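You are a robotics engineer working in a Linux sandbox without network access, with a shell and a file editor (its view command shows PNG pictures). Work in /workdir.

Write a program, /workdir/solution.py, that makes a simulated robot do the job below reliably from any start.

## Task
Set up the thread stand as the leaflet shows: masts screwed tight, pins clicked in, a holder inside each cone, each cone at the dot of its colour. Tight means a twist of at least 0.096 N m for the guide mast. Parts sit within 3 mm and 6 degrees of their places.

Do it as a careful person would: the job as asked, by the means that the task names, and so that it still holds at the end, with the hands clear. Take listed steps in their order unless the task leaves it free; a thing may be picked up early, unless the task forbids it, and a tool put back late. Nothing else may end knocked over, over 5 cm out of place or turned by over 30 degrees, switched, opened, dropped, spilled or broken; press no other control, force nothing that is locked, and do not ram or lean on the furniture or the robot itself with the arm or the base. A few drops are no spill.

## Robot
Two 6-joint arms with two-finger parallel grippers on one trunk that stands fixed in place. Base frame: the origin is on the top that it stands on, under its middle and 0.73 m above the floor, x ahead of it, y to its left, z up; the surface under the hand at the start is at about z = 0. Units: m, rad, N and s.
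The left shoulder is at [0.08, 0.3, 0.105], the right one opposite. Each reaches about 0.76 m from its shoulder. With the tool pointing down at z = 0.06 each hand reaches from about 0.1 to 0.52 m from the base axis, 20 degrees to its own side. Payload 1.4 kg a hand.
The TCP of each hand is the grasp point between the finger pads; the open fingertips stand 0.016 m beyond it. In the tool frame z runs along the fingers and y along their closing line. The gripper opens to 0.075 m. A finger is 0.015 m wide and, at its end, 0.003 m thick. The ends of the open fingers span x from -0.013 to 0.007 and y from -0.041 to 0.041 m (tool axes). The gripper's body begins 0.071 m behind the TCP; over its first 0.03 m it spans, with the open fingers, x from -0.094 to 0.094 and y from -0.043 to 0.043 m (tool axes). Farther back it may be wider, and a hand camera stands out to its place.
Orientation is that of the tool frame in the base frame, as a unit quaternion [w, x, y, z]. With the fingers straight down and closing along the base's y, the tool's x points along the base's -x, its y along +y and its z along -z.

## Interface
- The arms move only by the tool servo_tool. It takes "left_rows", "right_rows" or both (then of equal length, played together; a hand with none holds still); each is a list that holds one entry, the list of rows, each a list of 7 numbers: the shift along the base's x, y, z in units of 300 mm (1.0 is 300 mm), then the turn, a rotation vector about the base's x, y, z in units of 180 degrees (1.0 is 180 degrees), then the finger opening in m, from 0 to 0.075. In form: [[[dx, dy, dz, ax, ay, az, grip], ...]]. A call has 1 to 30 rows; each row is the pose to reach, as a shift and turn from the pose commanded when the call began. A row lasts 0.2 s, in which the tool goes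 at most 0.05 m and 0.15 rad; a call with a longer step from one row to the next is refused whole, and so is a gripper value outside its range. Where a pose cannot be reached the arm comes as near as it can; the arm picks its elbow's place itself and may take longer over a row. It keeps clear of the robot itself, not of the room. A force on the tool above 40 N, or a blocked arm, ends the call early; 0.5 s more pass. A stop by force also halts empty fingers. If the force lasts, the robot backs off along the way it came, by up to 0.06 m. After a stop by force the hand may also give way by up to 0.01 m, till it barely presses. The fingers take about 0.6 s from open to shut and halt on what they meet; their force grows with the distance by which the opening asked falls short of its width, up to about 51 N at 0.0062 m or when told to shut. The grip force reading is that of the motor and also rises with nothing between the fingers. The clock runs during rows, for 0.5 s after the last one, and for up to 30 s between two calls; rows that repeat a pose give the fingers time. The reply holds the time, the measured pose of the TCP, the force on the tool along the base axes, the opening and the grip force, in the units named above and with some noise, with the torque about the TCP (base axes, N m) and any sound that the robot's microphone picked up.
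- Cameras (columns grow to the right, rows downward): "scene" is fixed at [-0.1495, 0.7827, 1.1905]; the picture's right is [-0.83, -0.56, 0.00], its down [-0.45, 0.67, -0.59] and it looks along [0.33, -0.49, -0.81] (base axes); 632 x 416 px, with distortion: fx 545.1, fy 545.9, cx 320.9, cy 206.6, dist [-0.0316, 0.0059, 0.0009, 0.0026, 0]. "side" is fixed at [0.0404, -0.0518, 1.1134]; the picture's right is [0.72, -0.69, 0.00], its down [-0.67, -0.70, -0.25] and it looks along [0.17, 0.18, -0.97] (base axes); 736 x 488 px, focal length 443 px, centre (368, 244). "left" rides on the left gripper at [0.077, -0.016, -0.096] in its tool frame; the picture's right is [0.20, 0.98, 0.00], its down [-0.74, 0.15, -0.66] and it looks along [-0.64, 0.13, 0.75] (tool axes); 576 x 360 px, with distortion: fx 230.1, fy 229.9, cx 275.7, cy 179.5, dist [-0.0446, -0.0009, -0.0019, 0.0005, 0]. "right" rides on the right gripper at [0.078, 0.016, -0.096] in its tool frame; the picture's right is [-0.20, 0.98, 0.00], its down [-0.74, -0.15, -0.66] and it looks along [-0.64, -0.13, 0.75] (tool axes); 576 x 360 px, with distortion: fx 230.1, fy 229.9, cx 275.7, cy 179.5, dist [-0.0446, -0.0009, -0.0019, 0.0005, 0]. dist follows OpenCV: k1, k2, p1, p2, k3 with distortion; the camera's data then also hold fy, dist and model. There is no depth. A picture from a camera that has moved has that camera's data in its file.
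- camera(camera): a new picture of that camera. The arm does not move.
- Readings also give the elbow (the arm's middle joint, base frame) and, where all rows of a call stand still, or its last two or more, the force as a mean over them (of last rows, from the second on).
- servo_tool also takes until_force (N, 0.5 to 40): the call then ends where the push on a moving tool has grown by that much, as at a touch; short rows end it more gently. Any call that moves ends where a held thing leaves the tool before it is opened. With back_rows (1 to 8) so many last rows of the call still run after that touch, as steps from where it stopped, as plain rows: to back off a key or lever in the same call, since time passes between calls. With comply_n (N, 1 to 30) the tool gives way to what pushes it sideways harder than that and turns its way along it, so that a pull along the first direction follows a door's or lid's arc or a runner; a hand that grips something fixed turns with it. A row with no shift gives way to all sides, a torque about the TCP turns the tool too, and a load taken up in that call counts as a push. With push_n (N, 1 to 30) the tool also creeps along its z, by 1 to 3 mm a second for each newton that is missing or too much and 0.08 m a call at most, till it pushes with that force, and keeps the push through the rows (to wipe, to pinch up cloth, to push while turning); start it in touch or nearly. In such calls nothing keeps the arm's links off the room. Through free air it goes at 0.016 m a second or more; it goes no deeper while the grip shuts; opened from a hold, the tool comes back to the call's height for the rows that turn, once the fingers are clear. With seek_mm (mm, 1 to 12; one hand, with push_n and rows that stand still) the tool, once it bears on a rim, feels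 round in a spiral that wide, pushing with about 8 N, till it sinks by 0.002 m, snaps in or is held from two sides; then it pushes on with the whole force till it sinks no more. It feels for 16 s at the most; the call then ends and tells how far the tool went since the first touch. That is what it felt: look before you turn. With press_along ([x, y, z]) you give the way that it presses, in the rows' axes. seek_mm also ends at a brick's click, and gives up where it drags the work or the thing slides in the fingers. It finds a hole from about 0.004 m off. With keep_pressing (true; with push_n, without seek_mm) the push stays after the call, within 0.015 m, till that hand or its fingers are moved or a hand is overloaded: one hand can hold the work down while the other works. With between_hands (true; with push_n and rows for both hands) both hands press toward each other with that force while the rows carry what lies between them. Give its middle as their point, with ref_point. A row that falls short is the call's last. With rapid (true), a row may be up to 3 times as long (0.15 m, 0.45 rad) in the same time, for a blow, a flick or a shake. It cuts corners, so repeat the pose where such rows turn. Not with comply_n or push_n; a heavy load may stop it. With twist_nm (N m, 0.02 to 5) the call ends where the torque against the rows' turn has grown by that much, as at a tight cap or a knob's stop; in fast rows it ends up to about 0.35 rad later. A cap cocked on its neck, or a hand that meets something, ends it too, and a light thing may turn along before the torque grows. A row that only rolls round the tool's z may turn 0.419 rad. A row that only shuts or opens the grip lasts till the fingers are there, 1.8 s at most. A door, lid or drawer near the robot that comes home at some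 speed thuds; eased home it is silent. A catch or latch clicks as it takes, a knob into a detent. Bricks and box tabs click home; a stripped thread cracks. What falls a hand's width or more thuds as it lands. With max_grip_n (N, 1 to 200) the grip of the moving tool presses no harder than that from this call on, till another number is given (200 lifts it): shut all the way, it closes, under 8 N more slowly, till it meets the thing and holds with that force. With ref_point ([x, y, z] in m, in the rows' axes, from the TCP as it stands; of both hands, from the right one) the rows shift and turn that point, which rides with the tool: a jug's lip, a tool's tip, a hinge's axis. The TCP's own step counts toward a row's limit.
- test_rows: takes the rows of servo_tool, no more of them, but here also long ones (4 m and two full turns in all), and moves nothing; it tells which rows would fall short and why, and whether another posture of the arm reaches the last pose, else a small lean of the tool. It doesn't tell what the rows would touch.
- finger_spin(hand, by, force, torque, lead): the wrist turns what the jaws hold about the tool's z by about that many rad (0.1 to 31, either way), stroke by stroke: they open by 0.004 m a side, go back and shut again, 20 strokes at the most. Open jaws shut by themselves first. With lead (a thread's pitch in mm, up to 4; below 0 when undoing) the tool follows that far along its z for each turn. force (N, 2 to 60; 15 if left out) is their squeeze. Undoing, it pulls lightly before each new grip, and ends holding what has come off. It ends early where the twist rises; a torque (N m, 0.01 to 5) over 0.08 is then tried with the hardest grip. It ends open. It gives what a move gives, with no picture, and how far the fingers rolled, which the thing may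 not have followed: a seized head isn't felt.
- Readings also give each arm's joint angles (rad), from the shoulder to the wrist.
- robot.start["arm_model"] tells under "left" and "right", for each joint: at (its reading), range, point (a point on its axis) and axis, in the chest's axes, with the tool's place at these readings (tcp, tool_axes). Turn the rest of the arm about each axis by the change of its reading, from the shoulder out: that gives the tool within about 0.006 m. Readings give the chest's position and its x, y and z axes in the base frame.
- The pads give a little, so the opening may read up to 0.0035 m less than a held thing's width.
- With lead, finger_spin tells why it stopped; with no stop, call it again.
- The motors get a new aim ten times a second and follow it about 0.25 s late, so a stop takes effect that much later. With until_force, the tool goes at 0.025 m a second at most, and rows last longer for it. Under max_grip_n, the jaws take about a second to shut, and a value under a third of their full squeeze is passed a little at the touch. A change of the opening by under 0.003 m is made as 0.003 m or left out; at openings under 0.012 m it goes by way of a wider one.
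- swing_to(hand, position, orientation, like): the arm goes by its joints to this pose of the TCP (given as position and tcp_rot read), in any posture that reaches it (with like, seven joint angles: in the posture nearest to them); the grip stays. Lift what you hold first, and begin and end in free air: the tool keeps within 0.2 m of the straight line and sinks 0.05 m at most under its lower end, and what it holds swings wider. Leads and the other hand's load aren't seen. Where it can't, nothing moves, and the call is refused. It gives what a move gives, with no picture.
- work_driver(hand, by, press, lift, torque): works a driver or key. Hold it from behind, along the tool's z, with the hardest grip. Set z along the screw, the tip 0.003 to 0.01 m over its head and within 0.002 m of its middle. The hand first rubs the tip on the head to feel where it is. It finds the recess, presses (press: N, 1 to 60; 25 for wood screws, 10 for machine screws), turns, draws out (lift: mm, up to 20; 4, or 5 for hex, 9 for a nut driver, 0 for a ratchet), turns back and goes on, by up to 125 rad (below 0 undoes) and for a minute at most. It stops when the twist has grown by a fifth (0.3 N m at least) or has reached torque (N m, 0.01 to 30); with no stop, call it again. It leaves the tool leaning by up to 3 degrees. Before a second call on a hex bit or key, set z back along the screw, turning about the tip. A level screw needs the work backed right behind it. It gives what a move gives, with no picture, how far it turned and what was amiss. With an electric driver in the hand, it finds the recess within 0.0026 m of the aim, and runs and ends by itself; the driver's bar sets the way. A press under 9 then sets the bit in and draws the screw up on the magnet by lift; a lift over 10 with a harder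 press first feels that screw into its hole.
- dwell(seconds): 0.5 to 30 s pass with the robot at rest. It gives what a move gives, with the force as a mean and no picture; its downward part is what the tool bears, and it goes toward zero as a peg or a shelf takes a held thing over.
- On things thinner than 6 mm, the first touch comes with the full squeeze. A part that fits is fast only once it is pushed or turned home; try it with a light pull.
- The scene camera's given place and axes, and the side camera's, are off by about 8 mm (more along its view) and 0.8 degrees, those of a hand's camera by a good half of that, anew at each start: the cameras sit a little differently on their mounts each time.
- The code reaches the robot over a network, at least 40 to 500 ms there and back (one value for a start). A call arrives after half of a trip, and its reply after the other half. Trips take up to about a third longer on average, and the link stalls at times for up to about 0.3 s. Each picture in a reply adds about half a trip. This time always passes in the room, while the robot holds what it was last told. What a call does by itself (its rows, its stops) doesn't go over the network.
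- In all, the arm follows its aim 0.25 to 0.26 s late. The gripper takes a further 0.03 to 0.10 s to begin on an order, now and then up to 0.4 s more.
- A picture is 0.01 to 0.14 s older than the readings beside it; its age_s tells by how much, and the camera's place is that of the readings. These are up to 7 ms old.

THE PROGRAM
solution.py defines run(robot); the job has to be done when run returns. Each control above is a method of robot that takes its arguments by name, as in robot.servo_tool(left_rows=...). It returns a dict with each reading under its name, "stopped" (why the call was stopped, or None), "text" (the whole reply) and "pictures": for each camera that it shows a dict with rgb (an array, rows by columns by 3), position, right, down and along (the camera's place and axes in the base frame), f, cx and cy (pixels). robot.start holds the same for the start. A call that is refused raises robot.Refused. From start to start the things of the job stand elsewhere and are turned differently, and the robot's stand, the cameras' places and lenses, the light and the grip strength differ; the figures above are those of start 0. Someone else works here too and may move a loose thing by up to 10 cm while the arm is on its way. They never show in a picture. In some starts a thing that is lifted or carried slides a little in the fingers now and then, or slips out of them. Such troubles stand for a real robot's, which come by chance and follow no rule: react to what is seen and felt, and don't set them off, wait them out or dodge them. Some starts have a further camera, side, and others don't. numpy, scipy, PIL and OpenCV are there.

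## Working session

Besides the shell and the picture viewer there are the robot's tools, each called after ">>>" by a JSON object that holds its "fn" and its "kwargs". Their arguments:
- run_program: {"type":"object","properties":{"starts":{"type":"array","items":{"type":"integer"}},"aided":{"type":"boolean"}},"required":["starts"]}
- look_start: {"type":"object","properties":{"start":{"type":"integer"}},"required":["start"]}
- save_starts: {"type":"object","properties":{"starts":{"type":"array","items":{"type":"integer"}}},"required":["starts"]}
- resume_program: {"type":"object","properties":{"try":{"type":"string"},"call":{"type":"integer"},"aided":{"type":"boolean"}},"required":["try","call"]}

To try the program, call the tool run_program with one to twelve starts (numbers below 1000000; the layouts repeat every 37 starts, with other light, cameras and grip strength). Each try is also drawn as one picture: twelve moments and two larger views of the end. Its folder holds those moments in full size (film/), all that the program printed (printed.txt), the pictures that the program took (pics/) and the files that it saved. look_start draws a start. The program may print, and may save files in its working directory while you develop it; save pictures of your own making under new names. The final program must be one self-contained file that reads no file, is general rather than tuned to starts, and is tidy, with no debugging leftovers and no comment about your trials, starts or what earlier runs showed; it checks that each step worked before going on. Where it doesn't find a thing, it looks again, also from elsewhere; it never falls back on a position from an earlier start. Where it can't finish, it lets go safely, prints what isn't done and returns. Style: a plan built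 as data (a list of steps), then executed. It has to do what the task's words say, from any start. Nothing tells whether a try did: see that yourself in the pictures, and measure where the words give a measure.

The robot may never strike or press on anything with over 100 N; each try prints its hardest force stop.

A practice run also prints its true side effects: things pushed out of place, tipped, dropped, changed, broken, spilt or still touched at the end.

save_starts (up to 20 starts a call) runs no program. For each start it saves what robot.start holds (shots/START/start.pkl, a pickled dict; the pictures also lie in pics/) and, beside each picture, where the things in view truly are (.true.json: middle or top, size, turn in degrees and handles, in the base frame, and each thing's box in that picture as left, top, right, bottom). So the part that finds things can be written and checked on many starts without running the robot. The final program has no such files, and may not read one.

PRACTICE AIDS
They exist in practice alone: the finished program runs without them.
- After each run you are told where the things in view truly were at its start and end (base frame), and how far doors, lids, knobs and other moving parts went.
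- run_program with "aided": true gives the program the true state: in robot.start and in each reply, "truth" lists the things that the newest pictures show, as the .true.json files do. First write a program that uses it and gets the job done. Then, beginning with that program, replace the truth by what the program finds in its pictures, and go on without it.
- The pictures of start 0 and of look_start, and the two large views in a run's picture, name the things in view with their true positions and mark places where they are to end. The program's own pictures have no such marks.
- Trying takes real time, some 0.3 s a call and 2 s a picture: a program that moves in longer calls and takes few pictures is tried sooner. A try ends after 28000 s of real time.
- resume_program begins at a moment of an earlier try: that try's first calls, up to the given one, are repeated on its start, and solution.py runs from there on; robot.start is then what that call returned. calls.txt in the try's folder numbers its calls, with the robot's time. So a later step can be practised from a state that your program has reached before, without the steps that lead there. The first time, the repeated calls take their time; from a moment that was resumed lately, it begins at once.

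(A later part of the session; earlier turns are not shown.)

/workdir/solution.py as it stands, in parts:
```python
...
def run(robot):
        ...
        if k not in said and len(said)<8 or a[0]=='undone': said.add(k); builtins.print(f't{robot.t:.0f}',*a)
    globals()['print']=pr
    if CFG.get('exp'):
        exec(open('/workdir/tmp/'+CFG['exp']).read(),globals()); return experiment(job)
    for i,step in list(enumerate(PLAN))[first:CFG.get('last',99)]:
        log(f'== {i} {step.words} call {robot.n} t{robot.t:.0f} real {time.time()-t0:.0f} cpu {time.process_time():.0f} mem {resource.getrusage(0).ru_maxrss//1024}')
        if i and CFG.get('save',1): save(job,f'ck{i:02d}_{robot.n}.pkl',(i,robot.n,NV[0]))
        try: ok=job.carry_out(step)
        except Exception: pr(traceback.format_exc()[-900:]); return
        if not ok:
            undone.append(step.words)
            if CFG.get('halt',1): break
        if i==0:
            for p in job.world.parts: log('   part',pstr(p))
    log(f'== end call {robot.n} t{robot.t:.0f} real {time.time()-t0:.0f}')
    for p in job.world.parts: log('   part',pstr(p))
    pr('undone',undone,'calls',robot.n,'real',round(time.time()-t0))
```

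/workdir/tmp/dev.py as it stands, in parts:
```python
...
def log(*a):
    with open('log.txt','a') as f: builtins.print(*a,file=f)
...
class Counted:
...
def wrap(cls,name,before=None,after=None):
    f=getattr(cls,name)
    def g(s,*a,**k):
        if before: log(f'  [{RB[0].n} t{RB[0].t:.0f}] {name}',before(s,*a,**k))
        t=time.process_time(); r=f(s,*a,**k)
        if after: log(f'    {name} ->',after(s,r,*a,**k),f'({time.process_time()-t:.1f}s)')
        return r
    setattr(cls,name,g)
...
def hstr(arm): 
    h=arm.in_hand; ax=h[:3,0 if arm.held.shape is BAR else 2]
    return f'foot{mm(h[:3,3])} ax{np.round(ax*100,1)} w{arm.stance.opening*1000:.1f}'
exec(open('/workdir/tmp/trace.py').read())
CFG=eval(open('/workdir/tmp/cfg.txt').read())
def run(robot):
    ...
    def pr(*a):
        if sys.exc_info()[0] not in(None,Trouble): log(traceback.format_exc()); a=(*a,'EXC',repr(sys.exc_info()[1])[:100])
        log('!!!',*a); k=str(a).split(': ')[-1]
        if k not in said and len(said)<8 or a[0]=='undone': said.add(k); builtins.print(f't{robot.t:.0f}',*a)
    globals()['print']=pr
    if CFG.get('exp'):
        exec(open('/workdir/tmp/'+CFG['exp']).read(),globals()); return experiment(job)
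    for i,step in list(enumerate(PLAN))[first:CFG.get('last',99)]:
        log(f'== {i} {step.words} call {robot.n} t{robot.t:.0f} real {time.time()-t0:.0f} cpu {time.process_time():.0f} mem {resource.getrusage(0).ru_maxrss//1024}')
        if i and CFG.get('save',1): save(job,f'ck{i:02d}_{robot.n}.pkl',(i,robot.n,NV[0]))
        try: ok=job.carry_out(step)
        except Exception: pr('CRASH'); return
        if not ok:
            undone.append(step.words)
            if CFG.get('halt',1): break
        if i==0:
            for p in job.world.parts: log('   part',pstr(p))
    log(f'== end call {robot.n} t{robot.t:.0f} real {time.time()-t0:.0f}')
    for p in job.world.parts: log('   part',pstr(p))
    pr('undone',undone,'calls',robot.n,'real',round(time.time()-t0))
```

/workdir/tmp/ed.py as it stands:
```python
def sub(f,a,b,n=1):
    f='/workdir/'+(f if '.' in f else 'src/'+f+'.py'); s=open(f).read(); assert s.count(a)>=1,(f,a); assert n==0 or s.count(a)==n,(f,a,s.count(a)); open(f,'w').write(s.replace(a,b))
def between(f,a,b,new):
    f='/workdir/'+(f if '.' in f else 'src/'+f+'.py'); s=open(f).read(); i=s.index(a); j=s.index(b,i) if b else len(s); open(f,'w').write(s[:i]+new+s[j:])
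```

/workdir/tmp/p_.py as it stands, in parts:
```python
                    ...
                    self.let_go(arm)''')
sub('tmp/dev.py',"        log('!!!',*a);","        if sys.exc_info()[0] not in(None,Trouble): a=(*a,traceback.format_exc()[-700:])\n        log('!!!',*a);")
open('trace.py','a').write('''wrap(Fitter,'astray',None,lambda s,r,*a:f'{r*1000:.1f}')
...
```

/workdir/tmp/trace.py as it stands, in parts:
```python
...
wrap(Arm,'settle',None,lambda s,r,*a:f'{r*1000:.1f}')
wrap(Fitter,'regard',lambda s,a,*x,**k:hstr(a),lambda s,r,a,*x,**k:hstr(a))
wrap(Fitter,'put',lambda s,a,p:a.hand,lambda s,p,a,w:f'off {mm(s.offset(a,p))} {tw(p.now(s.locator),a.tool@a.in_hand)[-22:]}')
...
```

>>> {"fn": "run_program", "kwargs": {"starts": [120,141,116,176,163,151,168,177,182,148], "aided": true}}

```text
start 120: the program ran to its end; ended at 1452 s after 630 calls; force stops 0; side effects: cs purple is still touched; picture: runs/038_start120/film.png
truly, at the start (base frame, m): thread stand base middle [0.201, 0.067, 0.025], turned -89.0 degrees; cone holder middle [0.104, -0.19, 0.011], turned -62.0 degrees; thread cone middle [0.401, 0.386, 0.052], turned 53.0 degrees; cone holder middle [0.176, -0.257, 0.023], turned 15.0 degrees; thread cone middle [0.112, 0.458, 0.047], turned -8.0 degrees; cone holder middle [0.204, -0.326, 0.023], turned -169.0 degrees; thread cone middle [0.204, 0.38, 0.052], turned -63.0 degrees; cone holder middle [0.301, -0.169, 0.023], turned 91.0 degrees; thread cone middle [0.384, 0.475, 0.052], turned -90.0 degrees; cone holder middle [0.277, -0.251, 0.023], turned -130.0 degrees; thread cone middle [0.303, 0.437, 0.052], turned -150.0 degrees; thread guide bar middle [0.358, 0.085, 0.021], turned -90.0 degrees; spool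 pin middle [0.387, -0.14, 0.043], turned -90.0 degrees; spool pin middle [0.386, -0.185, 0.043], turned -90.0 degrees; spool pin middle [0.386, -0.23, 0.043], turned -90.0 degrees; spool pin middle [0.386, -0.275, 0.043], turned -90.0 degrees
truly, at the end (base frame, m): thread stand base middle [0.201, 0.067, 0.025], turned -89.0 degrees; cone holder middle [0.188, 0.136, 0.041], turned 87.0 degrees; thread cone middle [0.401, 0.386, 0.052], turned 53.0 degrees; cone holder middle [0.189, 0.067, 0.041], turned 116.0 degrees; thread cone middle [0.112, 0.458, 0.047], turned -8.0 degrees; cone holder middle [0.19, -0.07, 0.041], turned 9.0 degrees; thread cone middle [0.204, 0.38, 0.052], turned -63.0 degrees; cone holder middle [0.188, 0.202, 0.041], turned -167.0 degrees; thread cone middle [0.385, 0.475, 0.052], turned -90.0 degrees; cone holder middle [0.19, -0.002, 0.041], turned 77.0 degrees; thread cone middle [0.19, -0.07, 0.073], turned 147.0 degrees; thread guide bar middle [0.358, 0.085, 0.021], turned -90.0 degrees; spool pin middle [0.188, 0.203, 0.049], turned 12.0 degrees; spool pin middle [0.188, 0.135, 0.049], turned -40.0 degrees; spool pin middle [0.189, 0.067, 0.049], turned -78.0 degrees; spool pin middle [0.19, -0.001, 0.049], turned -77.0 degrees
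t1452 Traceback (most recent call last):
  File "solution.py", line 2940, in run
    try: ok=job.carry_out(step)
            ~~~~~~~~~~~~~^^^^^^
  File "solution.py", line 2790, in carry_out
    step.action(self, attempt, *step.details)
    ~~~~~~~~~~~^^^^^^^^^^^^^^^^^^^^^^^^^^^^^^
  File "solution.py", line 2741, in install
    self.centre(arm, seat)
    ~~~~~~~~~~~^^^^^^^^^^^
  File "solution.py", line 2907, in g
    t=time.process_time(); r=f(s,*a,**k)
                             ~^^^^^^^^^^
  File "solution.py", line 2553, in centre
    self.regard(arm, felt=True)
    ~~~~~~~~~~~^^^^^^^^^^^^^^^^
  File "solution.py", line 2906, in g
    if before: log(f'  [{RB[0].n} t{RB[0].t:.0f}] {name}',before(s,*a,**k))
                                                          ~~~~~~^^^^^^^^^^
TypeError: <lambda>() got an unexpected keyword argument 'felt'
 .py", line 2790, in carry_out
    step.action(self, attempt, *step.details)
    ~~~~~~~~~~~^^^^^^^^^^^^^^^^^^^^^^^^^^^^^^
  File "solution.py", line 2741, in install
    self.centre(arm, seat)
    ~~~~~~~~~~~^^^^^^^^^^^
  File "solution.py", line 2907, in g
    t=time.process_time(); r=f(s,*a,**k)
                             ~^^^^^^^^^^
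  File "solution.py", line 2553, in centre
    self.regard(arm, felt=True)
    ~~~~~~~~~~~^^^^^^^^^^^^^^^^
  File "solution.py", line 2906, in g
    if before: log(f'  [{RB[0].n} t{RB[0].t:.0f}] {name}',before(s,*a,**k))
                                                          ~~~~~~^^^^^^^^^^
TypeError: <lambda>() got an unexpected keyword argument 'felt'

start 141: the program ran to its end; ended at 1226 s after 592 calls; force stops 0; side effects: cs purple is still touched; picture: runs/038_start141/film.png
truly, at the start (base frame, m): thread stand base middle [0.29, -0.11, 0.025], turned -90.0 degrees; cone holder middle [0.158, -0.351, 0.011], turned -84.0 degrees; thread cone middle [0.452, 0.184, 0.052], turned 8.0 degrees; cone holder middle [0.24, -0.425, 0.023], turned -90.0 degrees; thread cone middle [0.255, 0.401, 0.02], turned 9.0 degrees; cone holder middle [0.05, -0.497, 0.014], turned -119.0 degrees; thread cone middle [0.276, 0.119, 0.052], turned 139.0 degrees; cone holder middle [0.341, -0.36, 0.023], turned 21.0 degrees; thread cone middle [0.395, 0.28, 0.052], turned 4.0 degrees; cone holder middle [0.33, -0.46, 0.023], turned -90.0 degrees; thread cone middle [0.328, 0.204, 0.052], turned 41.0 degrees; thread guide bar middle [0.41, -0.11, 0.021], turned -90.0 degrees; spool pin middle [0.44, -0.335, 0.043], turned -90.0 degrees; spool pin middle [0.44, -0.38, 0.043], turned -90.0 degrees; spool pin middle [0.44, -0.425, 0.043], turned -90.0 degrees; spool pin middle [0.44, -0.47, 0.043], turned -90.0 degrees
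truly, at the end (base frame, m): thread stand base middle [0.29, -0.11, 0.025], turned -90.0 degrees; cone holder middle [0.277, -0.042, 0.041], turned 145.0 degrees; thread cone middle [0.452, 0.184, 0.052], turned 8.0 degrees; cone holder middle [0.277, -0.109, 0.041], turned 48.0 degrees; thread cone middle [0.255, 0.401, 0.02], turned 9.0 degrees; cone holder middle [0.279, -0.246, 0.041], turned -40.0 degrees; thread cone middle [0.276, 0.119, 0.052], turned 139.0 degrees; cone holder middle [0.278, 0.027, 0.041], turned -67.0 degrees; thread cone middle [0.395, 0.28, 0.052], turned 4.0 degrees; cone holder middle [0.277, -0.178, 0.041], turned -72.0 degrees; thread cone middle [0.278, -0.248, 0.07], turned -1.0 degrees; thread guide bar middle [0.41, -0.11, 0.021], turned -90.0 degrees; spool pin middle [0.278, 0.026, 0.049], turned -27.0 degrees; spool pin middle [0.278, -0.042, 0.049], turned 107.0 degrees; spool pin middle [0.278, -0.11, 0.049], turned -56.0 degrees; spool pin middle [0.278, -0.178, 0.049], turned -43.0 degrees
t1226 Traceback (most recent call last):
  File "solution.py", line 2940, in run
    try: ok=job.carry_out(step)
            ~~~~~~~~~~~~~^^^^^^
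  File "solution.py", line 2790, in carry_out
    step.action(self, attempt, *step.details)
    ~~~~~~~~~~~^^^^^^^^^^^^^^^^^^^^^^^^^^^^^^
  File "solution.py", line 2741, in install
    self.centre(arm, seat)
    ~~~~~~~~~~~^^^^^^^^^^^
  File "solution.py", line 2907, in g
    t=time.process_time(); r=f(s,*a,**k)
                             ~^^^^^^^^^^
  File "solution.py", line 2553, in centre
    self.regard(arm, felt=True)
    ~~~~~~~~~~~^^^^^^^^^^^^^^^^
  File "solution.py", line 2906, in g
    if before: log(f'  [{RB[0].n} t{RB[0].t:.0f}] {name}',before(s,*a,**k))
                                                          ~~~~~~^^^^^^^^^^
TypeError: <lambda>() got an unexpected keyword argument 'felt'
 .py", line 2790, in carry_out
    step.action(self, attempt, *step.details)
    ~~~~~~~~~~~^^^^^^^^^^^^^^^^^^^^^^^^^^^^^^
  File "solution.py", line 2741, in install
    self.centre(arm, seat)
    ~~~~~~~~~~~^^^^^^^^^^^
  File "solution.py", line 2907, in g
    t=time.process_time(); r=f(s,*a,**k)
                             ~^^^^^^^^^^
  File "solution.py", line 2553, in centre
    self.regard(arm, felt=True)
    ~~~~~~~~~~~^^^^^^^^^^^^^^^^
  File "solution.py", line 2906, in g
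    if before: log(f'  [{RB[0].n} t{RB[0].t:.0f}] {name}',before(s,*a,**k))
                                                          ~~~~~~^^^^^^^^^^
TypeError: <lambda>() got an unexpected keyword argument 'felt'

start 116: the program ran to its end; ended at 1206 s after 569 calls; force stops 0; side effects: cs purple is still touched; picture: runs/038_start116/film.png
truly, at the start (base frame, m): thread stand base middle [0.29, 0.09, 0.025], turned -90.0 degrees; cone holder middle [0.138, -0.167, 0.014], turned 117.0 degrees; thread cone middle [0.469, 0.322, 0.052], turned 37.0 degrees; cone holder middle [0.005, -0.19, 0.014], turned -131.0 degrees; thread cone middle [0.233, 0.46, 0.052], turned 45.0 degrees; cone holder middle [0.201, -0.284, 0.023], turned 33.0 degrees; thread cone middle [0.253, 0.318, 0.052], turned 87.0 degrees; cone holder middle [0.303, -0.155, 0.023], turned -93.0 degrees; thread cone middle [0.568, 0.486, 0.02], turned -57.0 degrees; cone holder middle [0.33, -0.26, 0.023], turned -90.0 degrees; thread cone middle [0.337, 0.432, 0.052], turned 14.0 degrees; thread guide bar middle [0.41, 0.09, 0.021], turned -90.0 degrees; spool pin middle [0.44, -0.135, 0.043], turned -90.0 degrees; spool pin middle [0.44, -0.18, 0.043], turned -90.0 degrees; spool pin middle [0.44, -0.225, 0.043], turned -90.0 degrees; spool pin middle [0.44, -0.27, 0.043], turned -90.0 degrees
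truly, at the end (base frame, m): thread stand base middle [0.29, 0.09, 0.025], turned -90.0 degrees; cone holder middle [0.279, 0.159, 0.041], turned -153.0 degrees; thread cone middle [0.469, 0.322, 0.052], turned 37.0 degrees; cone holder middle [0.278, -0.046, 0.041], turned -179.0 degrees; thread cone middle [0.233, 0.46, 0.052], turned 45.0 degrees; cone holder middle [0.278, 0.023, 0.041], turned -134.0 degrees; thread cone middle [0.253, 0.318, 0.052], turned 87.0 degrees; cone holder middle [0.278, 0.227, 0.041], turned -6.0 degrees; thread cone middle [0.568, 0.486, 0.02], turned -57.0 degrees; cone holder middle [0.278, 0.091, 0.041], turned -62.0 degrees; thread cone middle [0.276, -0.047, 0.07], turned -33.0 degrees; thread guide bar middle [0.41, 0.09, 0.021], turned -90.0 degrees; spool pin middle [0.279, 0.227, 0.049], turned -2.0 degrees; spool pin middle [0.279, 0.159, 0.049], turned -101.0 degrees; spool pin middle [0.278, 0.09, 0.049], turned -77.0 degrees; spool pin middle [0.278, 0.023, 0.049], turned -137.0 degrees
t1206 Traceback (most recent call last):
  File "solution.py", line 2940, in run
    try: ok=job.carry_out(step)
            ~~~~~~~~~~~~~^^^^^^
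  File "solution.py", line 2790, in carry_out
    step.action(self, attempt, *step.details)
    ~~~~~~~~~~~^^^^^^^^^^^^^^^^^^^^^^^^^^^^^^
  File "solution.py", line 2741, in install
    self.centre(arm, seat)
    ~~~~~~~~~~~^^^^^^^^^^^
  File "solution.py", line 2907, in g
    t=time.process_time(); r=f(s,*a,**k)
                             ~^^^^^^^^^^
  File "solution.py", line 2553, in centre
    self.regard(arm, felt=True)
    ~~~~~~~~~~~^^^^^^^^^^^^^^^^
  File "solution.py", line 2906, in g
    if before: log(f'  [{RB[0].n} t{RB[0].t:.0f}] {name}',before(s,*a,**k))
                                                          ~~~~~~^^^^^^^^^^
TypeError: <lambda>() got an unexpected keyword argument 'felt'
 .py", line 2790, in carry_out
    step.action(self, attempt, *step.details)
    ~~~~~~~~~~~^^^^^^^^^^^^^^^^^^^^^^^^^^^^^^
  File "solution.py", line 2741, in install
    self.centre(arm, seat)
    ~~~~~~~~~~~^^^^^^^^^^^
  File "solution.py", line 2907, in g
    t=time.process_time(); r=f(s,*a,**k)
                             ~^^^^^^^^^^
  File "solution.py", line 2553, in centre
    self.regard(arm, felt=True)
    ~~~~~~~~~~~^^^^^^^^^^^^^^^^
  File "solution.py", line 2906, in g
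    if before: log(f'  [{RB[0].n} t{RB[0].t:.0f}] {name}',before(s,*a,**k))
                                                          ~~~~~~^^^^^^^^^^
TypeError: <lambda>() got an unexpected keyword argument 'felt'

start 176: the program ran to its end; ended at 1277 s after 608 calls; force stops 0; side effects: cs purple is still touched; picture: runs/038_start176/film.png
truly, at the start (base frame, m): thread stand base middle [0.298, 0.079, 0.025], turned -90.0 degrees; cone holder middle [0.056, -0.135, 0.014], turned 145.0 degrees; thread cone middle [0.453, 0.334, 0.052], turned 46.0 degrees; cone holder middle [0.133, -0.155, 0.014], turned -43.0 degrees; thread cone middle [0.209, 0.49, 0.052], turned -95.0 degrees; cone holder middle [0.17, -0.323, 0.012], turned -47.0 degrees; thread cone middle [0.272, 0.324, 0.052], turned -90.0 degrees; cone holder middle [0.313, -0.206, 0.023], turned -135.0 degrees; thread cone middle [0.478, 0.482, 0.052], turned 55.0 degrees; cone holder middle [0.317, -0.268, 0.023], turned -93.0 degrees; thread cone middle [0.369, 0.439, 0.052], turned 156.0 degrees; thread guide bar middle [0.418, 0.079, 0.021], turned -90.0 degrees; spool pin middle [0.449, -0.146, 0.043], turned -90.0 degrees; spool pin middle [0.449, -0.191, 0.043], turned -90.0 degrees; spool pin middle [0.449, -0.236, 0.043], turned -90.0 degrees; spool pin middle [0.449, -0.281, 0.043], turned -90.0 degrees
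truly, at the end (base frame, m): thread stand base middle [0.298, 0.079, 0.025], turned -90.0 degrees; cone holder middle [0.287, 0.078, 0.041], turned -21.0 degrees; thread cone middle [0.453, 0.334, 0.052], turned 46.0 degrees; cone holder middle [0.286, 0.215, 0.041], turned -162.0 degrees; thread cone middle [0.209, 0.49, 0.052], turned -95.0 degrees; cone holder middle [0.288, -0.057, 0.041], turned 129.0 degrees; thread cone middle [0.272, 0.324, 0.052], turned -90.0 degrees; cone holder middle [0.286, 0.146, 0.041], turned -148.0 degrees; thread cone middle [0.478, 0.482, 0.052], turned 55.0 degrees; cone holder middle [0.287, 0.01, 0.041], turned 149.0 degrees; thread cone middle [0.288, -0.057, 0.071], turned 115.0 degrees; thread guide bar middle [0.418, 0.079, 0.021], turned -90.0 degrees; spool pin middle [0.286, 0.215, 0.049], turned 1.0 degrees; spool pin middle [0.286, 0.146, 0.049], turned -88.0 degrees; spool pin middle [0.287, 0.078, 0.049], turned -73.0 degrees; spool pin middle [0.287, 0.01, 0.049], turned -134.0 degrees
t1277 Traceback (most recent call last):
  File "solution.py", line 2940, in run
    try: ok=job.carry_out(step)
            ~~~~~~~~~~~~~^^^^^^
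  File "solution.py", line 2790, in carry_out
    step.action(self, attempt, *step.details)
    ~~~~~~~~~~~^^^^^^^^^^^^^^^^^^^^^^^^^^^^^^
  File "solution.py", line 2741, in install
    self.centre(arm, seat)
    ~~~~~~~~~~~^^^^^^^^^^^
  File "solution.py", line 2907, in g
    t=time.process_time(); r=f(s,*a,**k)
                             ~^^^^^^^^^^
  File "solution.py", line 2553, in centre
    self.regard(arm, felt=True)
    ~~~~~~~~~~~^^^^^^^^^^^^^^^^
  File "solution.py", line 2906, in g
    if before: log(f'  [{RB[0].n} t{RB[0].t:.0f}] {name}',before(s,*a,**k))
                                                          ~~~~~~^^^^^^^^^^
TypeError: <lambda>() got an unexpected keyword argument 'felt'
 .py", line 2790, in carry_out
    step.action(self, attempt, *step.details)
    ~~~~~~~~~~~^^^^^^^^^^^^^^^^^^^^^^^^^^^^^^
  File "solution.py", line 2741, in install
    self.centre(arm, seat)
    ~~~~~~~~~~~^^^^^^^^^^^
  File "solution.py", line 2907, in g
    t=time.process_time(); r=f(s,*a,**k)
                             ~^^^^^^^^^^
  File "solution.py", line 2553, in centre
    self.regard(arm, felt=True)
    ~~~~~~~~~~~^^^^^^^^^^^^^^^^
  File "solution.py", line 2906, in g
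    if before: log(f'  [{RB[0].n} t{RB[0].t:.0f}] {name}',before(s,*a,**k))
                                                          ~~~~~~^^^^^^^^^^
TypeError: <lambda>() got an unexpected keyword argument 'felt'

start 163: the program ran to its end; ended at 1325 s after 598 calls; force stops 0; side effects: cs purple is still touched; picture: runs/038_start163/film.png
truly, at the start (base frame, m): thread stand base middle [0.28, 0.019, 0.025], turned -88.0 degrees; cone holder middle [0.156, -0.229, 0.011], turned 101.0 degrees; thread cone middle [0.434, 0.339, 0.052], turned 164.0 degrees; cone holder middle [0.236, -0.284, 0.023], turned 99.0 degrees; thread cone middle [0.19, 0.512, 0.02], turned -174.0 degrees; cone holder middle [0.255, -0.381, 0.023], turned -71.0 degrees; thread cone middle [0.222, 0.268, 0.052], turned 140.0 degrees; cone holder middle [0.339, -0.223, 0.023], turned 24.0 degrees; thread cone middle [0.449, 0.427, 0.052], turned 123.0 degrees; cone holder middle [0.321, -0.276, 0.023], turned 21.0 degrees; thread cone middle [0.317, 0.37, 0.052], turned 18.0 degrees; thread guide bar middle [0.4, 0.023, 0.021], turned -88.0 degrees; spool pin middle [0.436, -0.201, 0.043], turned -88.0 degrees; spool pin middle [0.437, -0.246, 0.043], turned -88.0 degrees; spool pin middle [0.439, -0.291, 0.043], turned -88.0 degrees; spool pin middle [0.44, -0.336, 0.043], turned -88.0 degrees
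truly, at the end (base frame, m): thread stand base middle [0.28, 0.019, 0.025], turned -88.0 degrees; cone holder middle [0.266, 0.088, 0.041], turned 159.0 degrees; thread cone middle [0.435, 0.339, 0.052], turned 164.0 degrees; cone holder middle [0.27, -0.05, 0.041], turned 102.0 degrees; thread cone middle [0.19, 0.512, 0.02], turned -174.0 degrees; cone holder middle [0.271, -0.117, 0.041], turned 82.0 degrees; thread cone middle [0.222, 0.268, 0.052], turned 140.0 degrees; cone holder middle [0.264, 0.155, 0.041], turned -19.0 degrees; thread cone middle [0.449, 0.427, 0.052], turned 123.0 degrees; cone holder middle [0.267, 0.019, 0.041], turned -97.0 degrees; thread cone middle [0.271, -0.118, 0.074], turned 5.0 degrees; thread guide bar middle [0.4, 0.023, 0.021], turned -88.0 degrees; spool pin middle [0.264, 0.155, 0.049], turned -71.0 degrees; spool pin middle [0.266, 0.087, 0.049], turned -26.0 degrees; spool pin middle [0.268, 0.019, 0.049], turned -131.0 degrees; spool pin middle [0.27, -0.049, 0.049], turned -131.0 degrees
t1325 Traceback (most recent call last):
  File "solution.py", line 2940, in run
    try: ok=job.carry_out(step)
            ~~~~~~~~~~~~~^^^^^^
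  File "solution.py", line 2790, in carry_out
    step.action(self, attempt, *step.details)
    ~~~~~~~~~~~^^^^^^^^^^^^^^^^^^^^^^^^^^^^^^
  File "solution.py", line 2741, in install
    self.centre(arm, seat)
    ~~~~~~~~~~~^^^^^^^^^^^
  File "solution.py", line 2907, in g
    t=time.process_time(); r=f(s,*a,**k)
                             ~^^^^^^^^^^
  File "solution.py", line 2553, in centre
    self.regard(arm, felt=True)
    ~~~~~~~~~~~^^^^^^^^^^^^^^^^
  File "solution.py", line 2906, in g
    if before: log(f'  [{RB[0].n} t{RB[0].t:.0f}] {name}',before(s,*a,**k))
                                                          ~~~~~~^^^^^^^^^^
TypeError: <lambda>() got an unexpected keyword argument 'felt'
 .py", line 2790, in carry_out
    step.action(self, attempt, *step.details)
    ~~~~~~~~~~~^^^^^^^^^^^^^^^^^^^^^^^^^^^^^^
  File "solution.py", line 2741, in install
    self.centre(arm, seat)
    ~~~~~~~~~~~^^^^^^^^^^^
  File "solution.py", line 2907, in g
    t=time.process_time(); r=f(s,*a,**k)
                             ~^^^^^^^^^^
  File "solution.py", line 2553, in centre
    self.regard(arm, felt=True)
    ~~~~~~~~~~~^^^^^^^^^^^^^^^^
  File "solution.py", line 2906, in g
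    if before: log(f'  [{RB[0].n} t{RB[0].t:.0f}] {name}',before(s,*a,**k))
                                                          ~~~~~~^^^^^^^^^^
TypeError: <lambda>() got an unexpected keyword argument 'felt'

start 151: the program ran to its end; ended at 1335 s after 632 calls; force stops 0; side effects: cs purple is still touched; picture: runs/038_start151/film.png
truly, at the start (base frame, m): thread stand base middle [0.29, -0.21, 0.025], turned -90.0 degrees; cone holder middle [0.052, -0.423, 0.014], turned 63.0 degrees; thread cone middle [0.436, 0.046, 0.052], turned 22.0 degrees; cone holder middle [0.249, -0.545, 0.023], turned 25.0 degrees; thread cone middle [0.186, 0.128, 0.052], turned -156.0 degrees; cone holder middle [0.046, -0.525, 0.014], turned 157.0 degrees; thread cone middle [0.238, 0.035, 0.052], turned 18.0 degrees; cone holder middle [0.336, -0.471, 0.023], turned -117.0 degrees; thread cone middle [0.439, 0.216, 0.052], turned 47.0 degrees; cone holder middle [0.322, -0.553, 0.023], turned 76.0 degrees; thread cone middle [0.333, 0.085, 0.052], turned 76.0 degrees; thread guide bar middle [0.41, -0.21, 0.021], turned -90.0 degrees; spool pin middle [0.44, -0.435, 0.043], turned -90.0 degrees; spool pin middle [0.44, -0.48, 0.043], turned -90.0 degrees; spool pin middle [0.44, -0.525, 0.043], turned -90.0 degrees; spool pin middle [0.44, -0.57, 0.043], turned -90.0 degrees
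truly, at the end (base frame, m): thread stand base middle [0.291, -0.21, 0.025], turned -90.0 degrees; cone holder middle [0.278, -0.142, 0.041], turned -27.0 degrees; thread cone middle [0.436, 0.046, 0.052], turned 22.0 degrees; cone holder middle [0.278, -0.209, 0.041], turned -5.0 degrees; thread cone middle [0.186, 0.128, 0.052], turned -156.0 degrees; cone holder middle [0.279, -0.345, 0.041], turned 35.0 degrees; thread cone middle [0.238, 0.035, 0.052], turned 18.0 degrees; cone holder middle [0.279, -0.074, 0.041], turned 152.0 degrees; thread cone middle [0.439, 0.216, 0.052], turned 47.0 degrees; cone holder middle [0.278, -0.278, 0.041], turned 32.0 degrees; thread cone middle [0.28, -0.347, 0.07], turned -15.0 degrees; thread guide bar middle [0.41, -0.21, 0.021], turned -90.0 degrees; spool pin middle [0.279, -0.074, 0.049], turned -32.0 degrees; spool pin middle [0.279, -0.142, 0.049], turned -16.0 degrees; spool pin middle [0.279, -0.21, 0.049], turned 21.0 degrees; spool pin middle [0.279, -0.278, 0.049], turned 14.0 degrees
t912 click a pin in (5 of 5): the pin does not click
t1335 Traceback (most recent call last):
  File "solution.py", line 2940, in run
    try: ok=job.carry_out(step)
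            ~~~~~~~~~~~~~^^^^^^
  File "solution.py", line 2790, in carry_out
    step.action(self, attempt, *step.details)
    ~~~~~~~~~~~^^^^^^^^^^^^^^^^^^^^^^^^^^^^^^
  File "solution.py", line 2741, in install
    self.centre(arm, seat)
    ~~~~~~~~~~~^^^^^^^^^^^
  File "solution.py", line 2907, in g
    t=time.process_time(); r=f(s,*a,**k)
                             ~^^^^^^^^^^
  File "solution.py", line 2553, in centre
    self.regard(arm, felt=True)
    ~~~~~~~~~~~^^^^^^^^^^^^^^^^
  File "solution.py", line 2906, in g
    if before: log(f'  [{RB[0].n} t{RB[0].t:.0f}] {name}',before(s,*a,**k))
                                                          ~~~~~~^^^^^^^^^^
TypeError: <lambda>() got an unexpected keyword argument 'felt'
 .py", line 2790, in carry_out
    step.action(self, attempt, *step.details)
    ~~~~~~~~~~~^^^^^^^^^^^^^^^^^^^^^^^^^^^^^^
  File "solution.py", line 2741, in install
    self.centre(arm, seat)
    ~~~~~~~~~~~^^^^^^^^^^^
  File "solution.py", line 2907, in g
    t=time.process_time(); r=f(s,*a,**k)
                             ~^^^^^^^^^^
  File "solution.py", line 2553, in centre
    self.regard(arm, felt=True)
    ~~~~~~~~~~~^^^^^^^^^^^^^^^^
  File "solution.py", line 2906, in g
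    if before: log(f'  [{RB[0].n} t{RB[0].t:.0f}] {name}',before(s,*a,**k))
                                                          ~~~~~~^^^^^^^^^^
TypeError: <lambda>() got an unexpected keyword argument 'felt'

start 168: the program ran to its end; ended at 1229 s after 595 calls; force stops 0; side effects: cs yellow is still touched; picture: runs/038_start168/film.png
truly, at the start (base frame, m): thread stand base middle [0.293, 0.072, 0.025], turned 96.0 degrees; cone holder middle [0.258, -0.178, 0.023], turned -31.0 degrees; thread cone middle [0.48, 0.332, 0.052], turned 69.0 degrees; cone holder middle [0.201, -0.225, 0.023], turned -77.0 degrees; thread cone middle [0.198, 0.501, 0.052], turned -84.0 degrees; cone holder middle [0.14, -0.27, 0.014], turned -176.0 degrees; thread cone middle [0.239, 0.33, 0.052], turned 169.0 degrees; cone holder middle [0.347, -0.155, 0.023], turned 115.0 degrees; thread cone middle [0.443, 0.503, 0.052], turned 7.0 degrees; cone holder middle [0.353, -0.248, 0.023], turned -122.0 degrees; thread cone middle [0.363, 0.381, 0.052], turned 61.0 degrees; thread guide bar middle [0.41, 0.09, 0.021], turned -90.0 degrees; spool pin middle [0.44, -0.135, 0.043], turned -90.0 degrees; spool pin middle [0.44, -0.18, 0.043], turned -90.0 degrees; spool pin middle [0.44, -0.225, 0.043], turned -90.0 degrees; spool pin middle [0.44, -0.27, 0.043], turned -90.0 degrees
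truly, at the end (base frame, m): thread stand base middle [0.293, 0.072, 0.025], turned 96.0 degrees; cone holder middle [0.299, 0.142, 0.041], turned 4.0 degrees; thread cone middle [0.318, -0.063, 0.075], turned -123.0 degrees; cone holder middle [0.306, 0.073, 0.041], turned -12.0 degrees; thread cone middle [0.198, 0.501, 0.052], turned -84.0 degrees; cone holder middle [0.318, -0.062, 0.041], turned 126.0 degrees; thread cone middle [0.239, 0.33, 0.052], turned 169.0 degrees; cone holder middle [0.292, 0.208, 0.041], turned 120.0 degrees; thread cone middle [0.443, 0.503, 0.052], turned 7.0 degrees; cone holder middle [0.311, 0.006, 0.041], turned 123.0 degrees; thread cone middle [0.363, 0.381, 0.052], turned 61.0 degrees; thread guide bar middle [0.41, 0.09, 0.021], turned -90.0 degrees; spool pin middle [0.292, 0.208, 0.049], turned 20.0 degrees; spool pin middle [0.299, 0.141, 0.049], turned -94.0 degrees; spool pin middle [0.305, 0.073, 0.049], turned -101.0 degrees; spool pin middle [0.312, 0.006, 0.049], turned -130.0 degrees
t1229 Traceback (most recent call last):
  File "solution.py", line 2940, in run
    try: ok=job.carry_out(step)
            ~~~~~~~~~~~~~^^^^^^
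  File "solution.py", line 2790, in carry_out
    step.action(self, attempt, *step.details)
    ~~~~~~~~~~~^^^^^^^^^^^^^^^^^^^^^^^^^^^^^^
  File "solution.py", line 2741, in install
    self.centre(arm, seat)
    ~~~~~~~~~~~^^^^^^^^^^^
  File "solution.py", line 2907, in g
    t=time.process_time(); r=f(s,*a,**k)
                             ~^^^^^^^^^^
  File "solution.py", line 2553, in centre
    self.regard(arm, felt=True)
    ~~~~~~~~~~~^^^^^^^^^^^^^^^^
  File "solution.py", line 2906, in g
    if before: log(f'  [{RB[0].n} t{RB[0].t:.0f}] {name}',before(s,*a,**k))
                                                          ~~~~~~^^^^^^^^^^
TypeError: <lambda>() got an unexpected keyword argument 'felt'
 .py", line 2790, in carry_out
    step.action(self, attempt, *step.details)
    ~~~~~~~~~~~^^^^^^^^^^^^^^^^^^^^^^^^^^^^^^
  File "solution.py", line 2741, in install
    self.centre(arm, seat)
    ~~~~~~~~~~~^^^^^^^^^^^
  File "solution.py", line 2907, in g
    t=time.process_time(); r=f(s,*a,**k)
                             ~^^^^^^^^^^
  File "solution.py", line 2553, in centre
    self.regard(arm, felt=True)
    ~~~~~~~~~~~^^^^^^^^^^^^^^^^
  File "solution.py", line 2906, in g
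    if before: log(f'  [{RB[0].n} t{RB[0].t:.0f}] {name}',before(s,*a,**k))
                                                          ~~~~~~^^^^^^^^^^
TypeError: <lambda>() got an unexpected keyword argument 'felt'

start 177: the program ran to its end; ended at 1282 s after 558 calls; force stops 0; side effects: cs purple is still touched; picture: runs/038_start177/film.png
truly, at the start (base frame, m): thread stand base middle [0.29, -0.11, 0.025], turned -90.0 degrees; cone holder middle [0.107, -0.403, 0.014], turned -51.0 degrees; thread cone middle [0.483, 0.147, 0.052], turned -2.0 degrees; cone holder middle [0.222, -0.421, 0.023], turned -144.0 degrees; thread cone middle [0.222, 0.233, 0.052], turned 145.0 degrees; cone holder middle [0.205, -0.509, 0.023], turned 33.0 degrees; thread cone middle [0.243, 0.152, 0.052], turned 5.0 degrees; cone holder middle [0.305, -0.412, 0.023], turned -51.0 degrees; thread cone middle [0.45, 0.311, 0.052], turned 110.0 degrees; cone holder middle [0.33, -0.46, 0.023], turned -90.0 degrees; thread cone middle [0.353, 0.182, 0.052], turned 6.0 degrees; thread guide bar middle [0.41, -0.11, 0.021], turned -90.0 degrees; spool pin middle [0.44, -0.335, 0.043], turned -90.0 degrees; spool pin middle [0.44, -0.38, 0.043], turned -90.0 degrees; spool pin middle [0.44, -0.425, 0.043], turned -90.0 degrees; spool pin middle [0.44, -0.47, 0.043], turned -90.0 degrees
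truly, at the end (base frame, m): thread stand base middle [0.291, -0.11, 0.025], turned -90.0 degrees; cone holder middle [0.28, -0.11, 0.041], turned -171.0 degrees; thread cone middle [0.483, 0.147, 0.052], turned -2.0 degrees; cone holder middle [0.278, -0.042, 0.041], turned 51.0 degrees; thread cone middle [0.222, 0.233, 0.052], turned 145.0 degrees; cone holder middle [0.278, -0.246, 0.041], turned 78.0 degrees; thread cone middle [0.243, 0.152, 0.052], turned 5.0 degrees; cone holder middle [0.278, 0.026, 0.041], turned 55.0 degrees; thread cone middle [0.45, 0.311, 0.052], turned 110.0 degrees; cone holder middle [0.279, -0.179, 0.041], turned -149.0 degrees; thread cone middle [0.277, -0.246, 0.07], turned -54.0 degrees; thread guide bar middle [0.41, -0.11, 0.021], turned -90.0 degrees; spool pin middle [0.278, 0.026, 0.049], turned -15.0 degrees; spool pin middle [0.279, -0.042, 0.049], turned 135.0 degrees; spool pin middle [0.28, -0.11, 0.049], turned 119.0 degrees; spool pin middle [0.279, -0.178, 0.049], turned 15.0 degrees
t1282 Traceback (most recent call last):
  File "solution.py", line 2940, in run
    try: ok=job.carry_out(step)
            ~~~~~~~~~~~~~^^^^^^
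  File "solution.py", line 2790, in carry_out
    step.action(self, attempt, *step.details)
    ~~~~~~~~~~~^^^^^^^^^^^^^^^^^^^^^^^^^^^^^^
  File "solution.py", line 2741, in install
    self.centre(arm, seat)
    ~~~~~~~~~~~^^^^^^^^^^^
  File "solution.py", line 2907, in g
    t=time.process_time(); r=f(s,*a,**k)
                             ~^^^^^^^^^^
  File "solution.py", line 2553, in centre
    self.regard(arm, felt=True)
    ~~~~~~~~~~~^^^^^^^^^^^^^^^^
  File "solution.py", line 2906, in g
    if before: log(f'  [{RB[0].n} t{RB[0].t:.0f}] {name}',before(s,*a,**k))
                                                          ~~~~~~^^^^^^^^^^
TypeError: <lambda>() got an unexpected keyword argument 'felt'
 .py", line 2790, in carry_out
    step.action(self, attempt, *step.details)
    ~~~~~~~~~~~^^^^^^^^^^^^^^^^^^^^^^^^^^^^^^
  File "solution.py", line 2741, in install
    self.centre(arm, seat)
    ~~~~~~~~~~~^^^^^^^^^^^
  File "solution.py", line 2907, in g
    t=time.process_time(); r=f(s,*a,**k)
                             ~^^^^^^^^^^
  File "solution.py", line 2553, in centre
    self.regard(arm, felt=True)
    ~~~~~~~~~~~^^^^^^^^^^^^^^^^
  File "solution.py", line 2906, in g
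    if before: log(f'  [{RB[0].n} t{RB[0].t:.0f}] {name}',before(s,*a,**k))
                                                          ~~~~~~^^^^^^^^^^
TypeError: <lambda>() got an unexpected keyword argument 'felt'

start 182: the program ran to its end; ended at 1517 s after 714 calls; force stops 0; side effects: cs yellow is still touched; picture: runs/038_start182/film.png
truly, at the start (base frame, m): thread stand base middle [0.253, -0.106, 0.025], turned 67.0 degrees; cone holder middle [0.154, -0.346, 0.014], turned 49.0 degrees; thread cone middle [0.424, 0.174, 0.052], turned 147.0 degrees; cone holder middle [0.24, -0.425, 0.023], turned -90.0 degrees; thread cone middle [0.213, 0.226, 0.052], turned -119.0 degrees; thread cone middle [0.265, 0.135, 0.052], turned -90.0 degrees; cone holder middle [0.327, -0.363, 0.023], turned 111.0 degrees; thread cone middle [0.457, 0.264, 0.052], turned -62.0 degrees; cone holder middle [0.327, -0.486, 0.023], turned -177.0 degrees; thread cone middle [0.35, 0.205, 0.052], turned -90.0 degrees; thread guide bar middle [0.41, -0.11, 0.021], turned -90.0 degrees; spool pin middle [0.44, -0.335, 0.043], turned -90.0 degrees; spool pin middle [0.44, -0.38, 0.043], turned -90.0 degrees; spool pin middle [0.44, -0.425, 0.043], turned -90.0 degrees; spool pin middle [0.44, -0.47, 0.043], turned -90.0 degrees; spool pin middle [0.44, -0.515, 0.043], turned -90.0 degrees
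truly, at the end (base frame, m): thread stand base middle [0.253, -0.106, 0.025], turned 68.0 degrees; cone holder middle [0.291, -0.049, 0.041], turned 174.0 degrees; thread cone middle [0.212, -0.238, 0.07], turned 35.0 degrees; cone holder middle [0.264, -0.11, 0.041], turned -83.0 degrees; thread cone middle [0.213, 0.226, 0.052], turned -119.0 degrees; thread cone middle [0.265, 0.135, 0.052], turned -90.0 degrees; cone holder middle [0.316, 0.015, 0.041], turned -94.0 degrees; thread cone middle [0.457, 0.264, 0.052], turned -62.0 degrees; cone holder middle [0.239, -0.174, 0.041], turned 130.0 degrees; thread cone middle [0.35, 0.205, 0.052], turned -90.0 degrees; thread guide bar middle [0.41, -0.11, 0.021], turned -90.0 degrees; spool pin middle [0.316, 0.015, 0.049], turned 82.0 degrees; spool pin middle [0.291, -0.048, 0.049], turned -33.0 degrees; spool pin middle [0.264, -0.111, 0.049], turned 147.0 degrees; spool pin middle [0.239, -0.173, 0.049], turned 6.0 degrees; spool pin middle [0.213, -0.236, 0.049], turned 156.0 degrees
t1517 Traceback (most recent call last):
  File "solution.py", line 2940, in run
    try: ok=job.carry_out(step)
            ~~~~~~~~~~~~~^^^^^^
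  File "solution.py", line 2790, in carry_out
    step.action(self, attempt, *step.details)
    ~~~~~~~~~~~^^^^^^^^^^^^^^^^^^^^^^^^^^^^^^
  File "solution.py", line 2741, in install
    self.centre(arm, seat)
    ~~~~~~~~~~~^^^^^^^^^^^
  File "solution.py", line 2907, in g
    t=time.process_time(); r=f(s,*a,**k)
                             ~^^^^^^^^^^
  File "solution.py", line 2553, in centre
    self.regard(arm, felt=True)
    ~~~~~~~~~~~^^^^^^^^^^^^^^^^
  File "solution.py", line 2906, in g
    if before: log(f'  [{RB[0].n} t{RB[0].t:.0f}] {name}',before(s,*a,**k))
                                                          ~~~~~~^^^^^^^^^^
TypeError: <lambda>() got an unexpected keyword argument 'felt'
 .py", line 2790, in carry_out
    step.action(self, attempt, *step.details)
    ~~~~~~~~~~~^^^^^^^^^^^^^^^^^^^^^^^^^^^^^^
  File "solution.py", line 2741, in install
    self.centre(arm, seat)
    ~~~~~~~~~~~^^^^^^^^^^^
  File "solution.py", line 2907, in g
    t=time.process_time(); r=f(s,*a,**k)
                             ~^^^^^^^^^^
  File "solution.py", line 2553, in centre
    self.regard(arm, felt=True)
    ~~~~~~~~~~~^^^^^^^^^^^^^^^^
  File "solution.py", line 2906, in g
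    if before: log(f'  [{RB[0].n} t{RB[0].t:.0f}] {name}',before(s,*a,**k))
                                                          ~~~~~~^^^^^^^^^^
TypeError: <lambda>() got an unexpected keyword argument 'felt'

start 148: the program ran to its end; ended at 1226 s after 598 calls; force stops 0; side effects: cs purple is still touched; picture: runs/038_start148/film.png
truly, at the start (base frame, m): thread stand base middle [0.24, 0.04, 0.025], turned -90.0 degrees; cone holder middle [0.165, -0.173, 0.023], turned -15.0 degrees; thread cone middle [0.399, 0.301, 0.052], turned 44.0 degrees; cone holder middle [0.183, -0.247, 0.023], turned 14.0 degrees; thread cone middle [0.246, 0.478, 0.052], turned 127.0 degrees; thread cone middle [0.2, 0.312, 0.052], turned -166.0 degrees; cone holder middle [0.25, -0.235, 0.023], turned 149.0 degrees; thread cone middle [0.53, 0.403, 0.02], turned -81.0 degrees; cone holder middle [0.277, -0.291, 0.023], turned -81.0 degrees; thread cone middle [0.313, 0.329, 0.052], turned 144.0 degrees; thread guide bar middle [0.36, 0.04, 0.021], turned -90.0 degrees; spool pin middle [0.39, -0.185, 0.043], turned -90.0 degrees; spool pin middle [0.39, -0.23, 0.043], turned -90.0 degrees; spool pin middle [0.39, -0.275, 0.043], turned -90.0 degrees; spool pin middle [0.39, -0.32, 0.043], turned -90.0 degrees; spool pin middle [0.39, -0.365, 0.043], turned -90.0 degrees
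truly, at the end (base frame, m): thread stand base middle [0.241, 0.04, 0.025], turned -90.0 degrees; cone holder middle [0.229, 0.177, 0.041], turned -75.0 degrees; thread cone middle [0.399, 0.301, 0.052], turned 44.0 degrees; cone holder middle [0.228, 0.04, 0.041], turned 105.0 degrees; thread cone middle [0.246, 0.478, 0.052], turned 127.0 degrees; cone holder middle [0.229, -0.096, 0.041], turned 151.0 degrees; thread cone middle [0.2, 0.312, 0.052], turned -166.0 degrees; cone holder middle [0.229, 0.107, 0.041], turned 150.0 degrees; thread cone middle [0.53, 0.403, 0.02], turned -81.0 degrees; cone holder middle [0.229, -0.028, 0.041], turned 114.0 degrees; thread cone middle [0.228, -0.096, 0.074], turned 140.0 degrees; thread guide bar middle [0.36, 0.04, 0.021], turned -90.0 degrees; spool pin middle [0.229, 0.176, 0.049], turned -76.0 degrees; spool pin middle [0.229, 0.04, 0.049], turned -75.0 degrees; spool pin middle [0.229, -0.028, 0.049], turned -135.0 degrees; spool pin middle [0.229, -0.096, 0.049], turned -44.0 degrees
t1226 Traceback (most recent call last):
  File "solution.py", line 2940, in run
    try: ok=job.carry_out(step)
            ~~~~~~~~~~~~~^^^^^^
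  File "solution.py", line 2790, in carry_out
    step.action(self, attempt, *step.details)
    ~~~~~~~~~~~^^^^^^^^^^^^^^^^^^^^^^^^^^^^^^
  File "solution.py", line 2741, in install
    self.centre(arm, seat)
    ~~~~~~~~~~~^^^^^^^^^^^
  File "solution.py", line 2907, in g
    t=time.process_time(); r=f(s,*a,**k)
                             ~^^^^^^^^^^
  File "solution.py", line 2553, in centre
    self.regard(arm, felt=True)
    ~~~~~~~~~~~^^^^^^^^^^^^^^^^
  File "solution.py", line 2906, in g
    if before: log(f'  [{RB[0].n} t{RB[0].t:.0f}] {name}',before(s,*a,**k))
                                                          ~~~~~~^^^^^^^^^^
TypeError: <lambda>() got an unexpected keyword argument 'felt'
 .py", line 2790, in carry_out
    step.action(self, attempt, *step.details)
    ~~~~~~~~~~~^^^^^^^^^^^^^^^^^^^^^^^^^^^^^^
  File "solution.py", line 2741, in install
    self.centre(arm, seat)
    ~~~~~~~~~~~^^^^^^^^^^^
  File "solution.py", line 2907, in g
    t=time.process_time(); r=f(s,*a,**k)
                             ~^^^^^^^^^^
  File "solution.py", line 2553, in centre
    self.regard(arm, felt=True)
    ~~~~~~~~~~~^^^^^^^^^^^^^^^^
  File "solution.py", line 2906, in g
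    if before: log(f'  [{RB[0].n} t{RB[0].t:.0f}] {name}',before(s,*a,**k))
                                                          ~~~~~~^^^^^^^^^^
TypeError: <lambda>() got an unexpected keyword argument 'felt'
```

```bash
cd /workdir/tmp; python - <<'E'
from ed import *
sub('tmp/trace.py',"wrap(Fitter,'regard',lambda s,a,*x:hstr(a),lambda s,r,a,*x:hstr(a))","wrap(Fitter,'regard',lambda s,a,*x,**k:hstr(a),lambda s,r,a,*x,**k:hstr(a))")
sub('tmp/dev.py',"a=(*a,traceback.format_exc()[-700:])","log(traceback.format_exc()); a=(*a,'EXC',repr(sys.exc_info()[1])[:100])")
sub('tmp/dev.py',"except Exception: pr(traceback.format_exc()[-900:]); return","except Exception: pr('CRASH'); return")
E
cat lg.sh lq.sh; for r in ../runs/038_*; do echo $r; sed -n '/^== 8 /,/^== 13 /p' $r/log.txt | grep -E "first_leg.*FETCH|may_follow|!!!|  ! |OTHER|settle -> ([3-9]|[1-9][0-9])" | cut -c1-150 | awk '{printf "%s |",$0} END{print ""}' | sed 's/  */ /g; s/may_follow -> //g; s/([0-9.]*s)//g' | cut -c1-900; done
```

```text
#!/bin/bash
# lg.sh RUN from to [grep -v pattern]: part of a log
awk -v a="== $2 " -v b="== $3 " 'index($0,a)==1{p=1} index($0,b)==1{p=0} p' /workdir/runs/$1*/log.txt | grep -v "^   part" | grep -Ev "${4:-NOTHING}" | sed -E 's/ +/ /g; s/\[ /[/g; s/ \([0-9.]+s\)//; s/ ax\[-?0\. -?0\. 100\.\]//' | cut -c1-150
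#!/bin/bash
# compact log: lq.sh RUN from to [exclude]
/workdir/tmp/lg.sh $1 $2 $3 "${4:-NOTHING}" | awk '/(dab|glide|click) foot/{sub(/^ dab foot /,"");sub(/^ glide foot /,"g");sub(/^ click foot /,"c");sub(/ aim.*/,"");printf "%s",$0;d=1;next} {if(d)print "";d=0;print}' | sed -E 's/ doubt [0-9.>]+//; s/ eye / /' | cut -c1-800
../runs/038_start116
 l True own 15  | l True own 14  | l True own 14  | settle -> 6.4  | r True own 15  | r True own 9  | r True own 9  |
../runs/038_start120
 r False own 13  | r True own 13  | first_leg -> right lean -96 at [-6.4 -0.2 14. ] skew 0.29 FETCH  | r True own 12  | r True own 12  | r True own 11  | r True own 12  | r True own 12  |
../runs/038_start141
 r True own 16  | first_leg -> right lean -106 at [-8.4 1.2 13.6] skew 0.26 FETCH  | r True own 13  | first_leg -> right lean -105 at [-8.6 1.1 12.8] skew 0.29 FETCH  | r True own 13  | place_for -> OTHER [ 116.6 -544.9 16. ] ax[-99. 0. -14.]  | r True own 17  | r True own 17  | r True own 16  |
../runs/038_start148
 r False own 6  | r True own 7  | first_leg -> right lean -36 at [ 2.4 -0.5 18.7] skew 0.00 FETCH  | r True own 9  | first_leg -> right lean -46 at [ 3.8 -1.1 18.8] skew 0.06 FETCH  | r True own 9  | place_for -> OTHER [ 73.4 -90.9 4.8] ax[-37. 0. 93.]  | r True own 15  | r True own 12  | r True own 13  |
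../runs/038_start151
 r True own 15  | r True own 14  | r True own 16  |
../runs/038_start163
 r True own 17  | r True own 12  | r True own 12  |
../runs/038_start168
 r True own 9  | first_leg -> right lean -26 at [ 2.7 0.7 25.6] skew -0.11 FETCH  | r True own 9  | first_leg -> right lean -26 at [ 1.6 0.6 23. ] skew -0.15 FETCH  | r True own 9  | place_for -> OTHER [99.5 63.3 0. ] ax[ 0. 0. 100.]  |
../runs/038_start176
 l True own 10  | l True own 10  | l True own 11  | r True own 10  | first_leg -> right lean -109 at [-8.4 1.3 14.4] skew 0.35 FETCH  | r True own 11  | first_leg -> right lean -110 at [-8.4 1. 15.8] skew 0.44 FETCH  | r True own 10  | place_for -> OTHER [ 337.6 -283.7 25. ] ax[ 0. 99. -14.]  | l True own 18  | l True own 18  | l True own 17  |
../runs/038_start177
 r True own 8  | r True own 9  | r True own 10  |
../runs/038_start182
 r True own 6  | r True own 6  | r True own 5  | r True own 13  |
```

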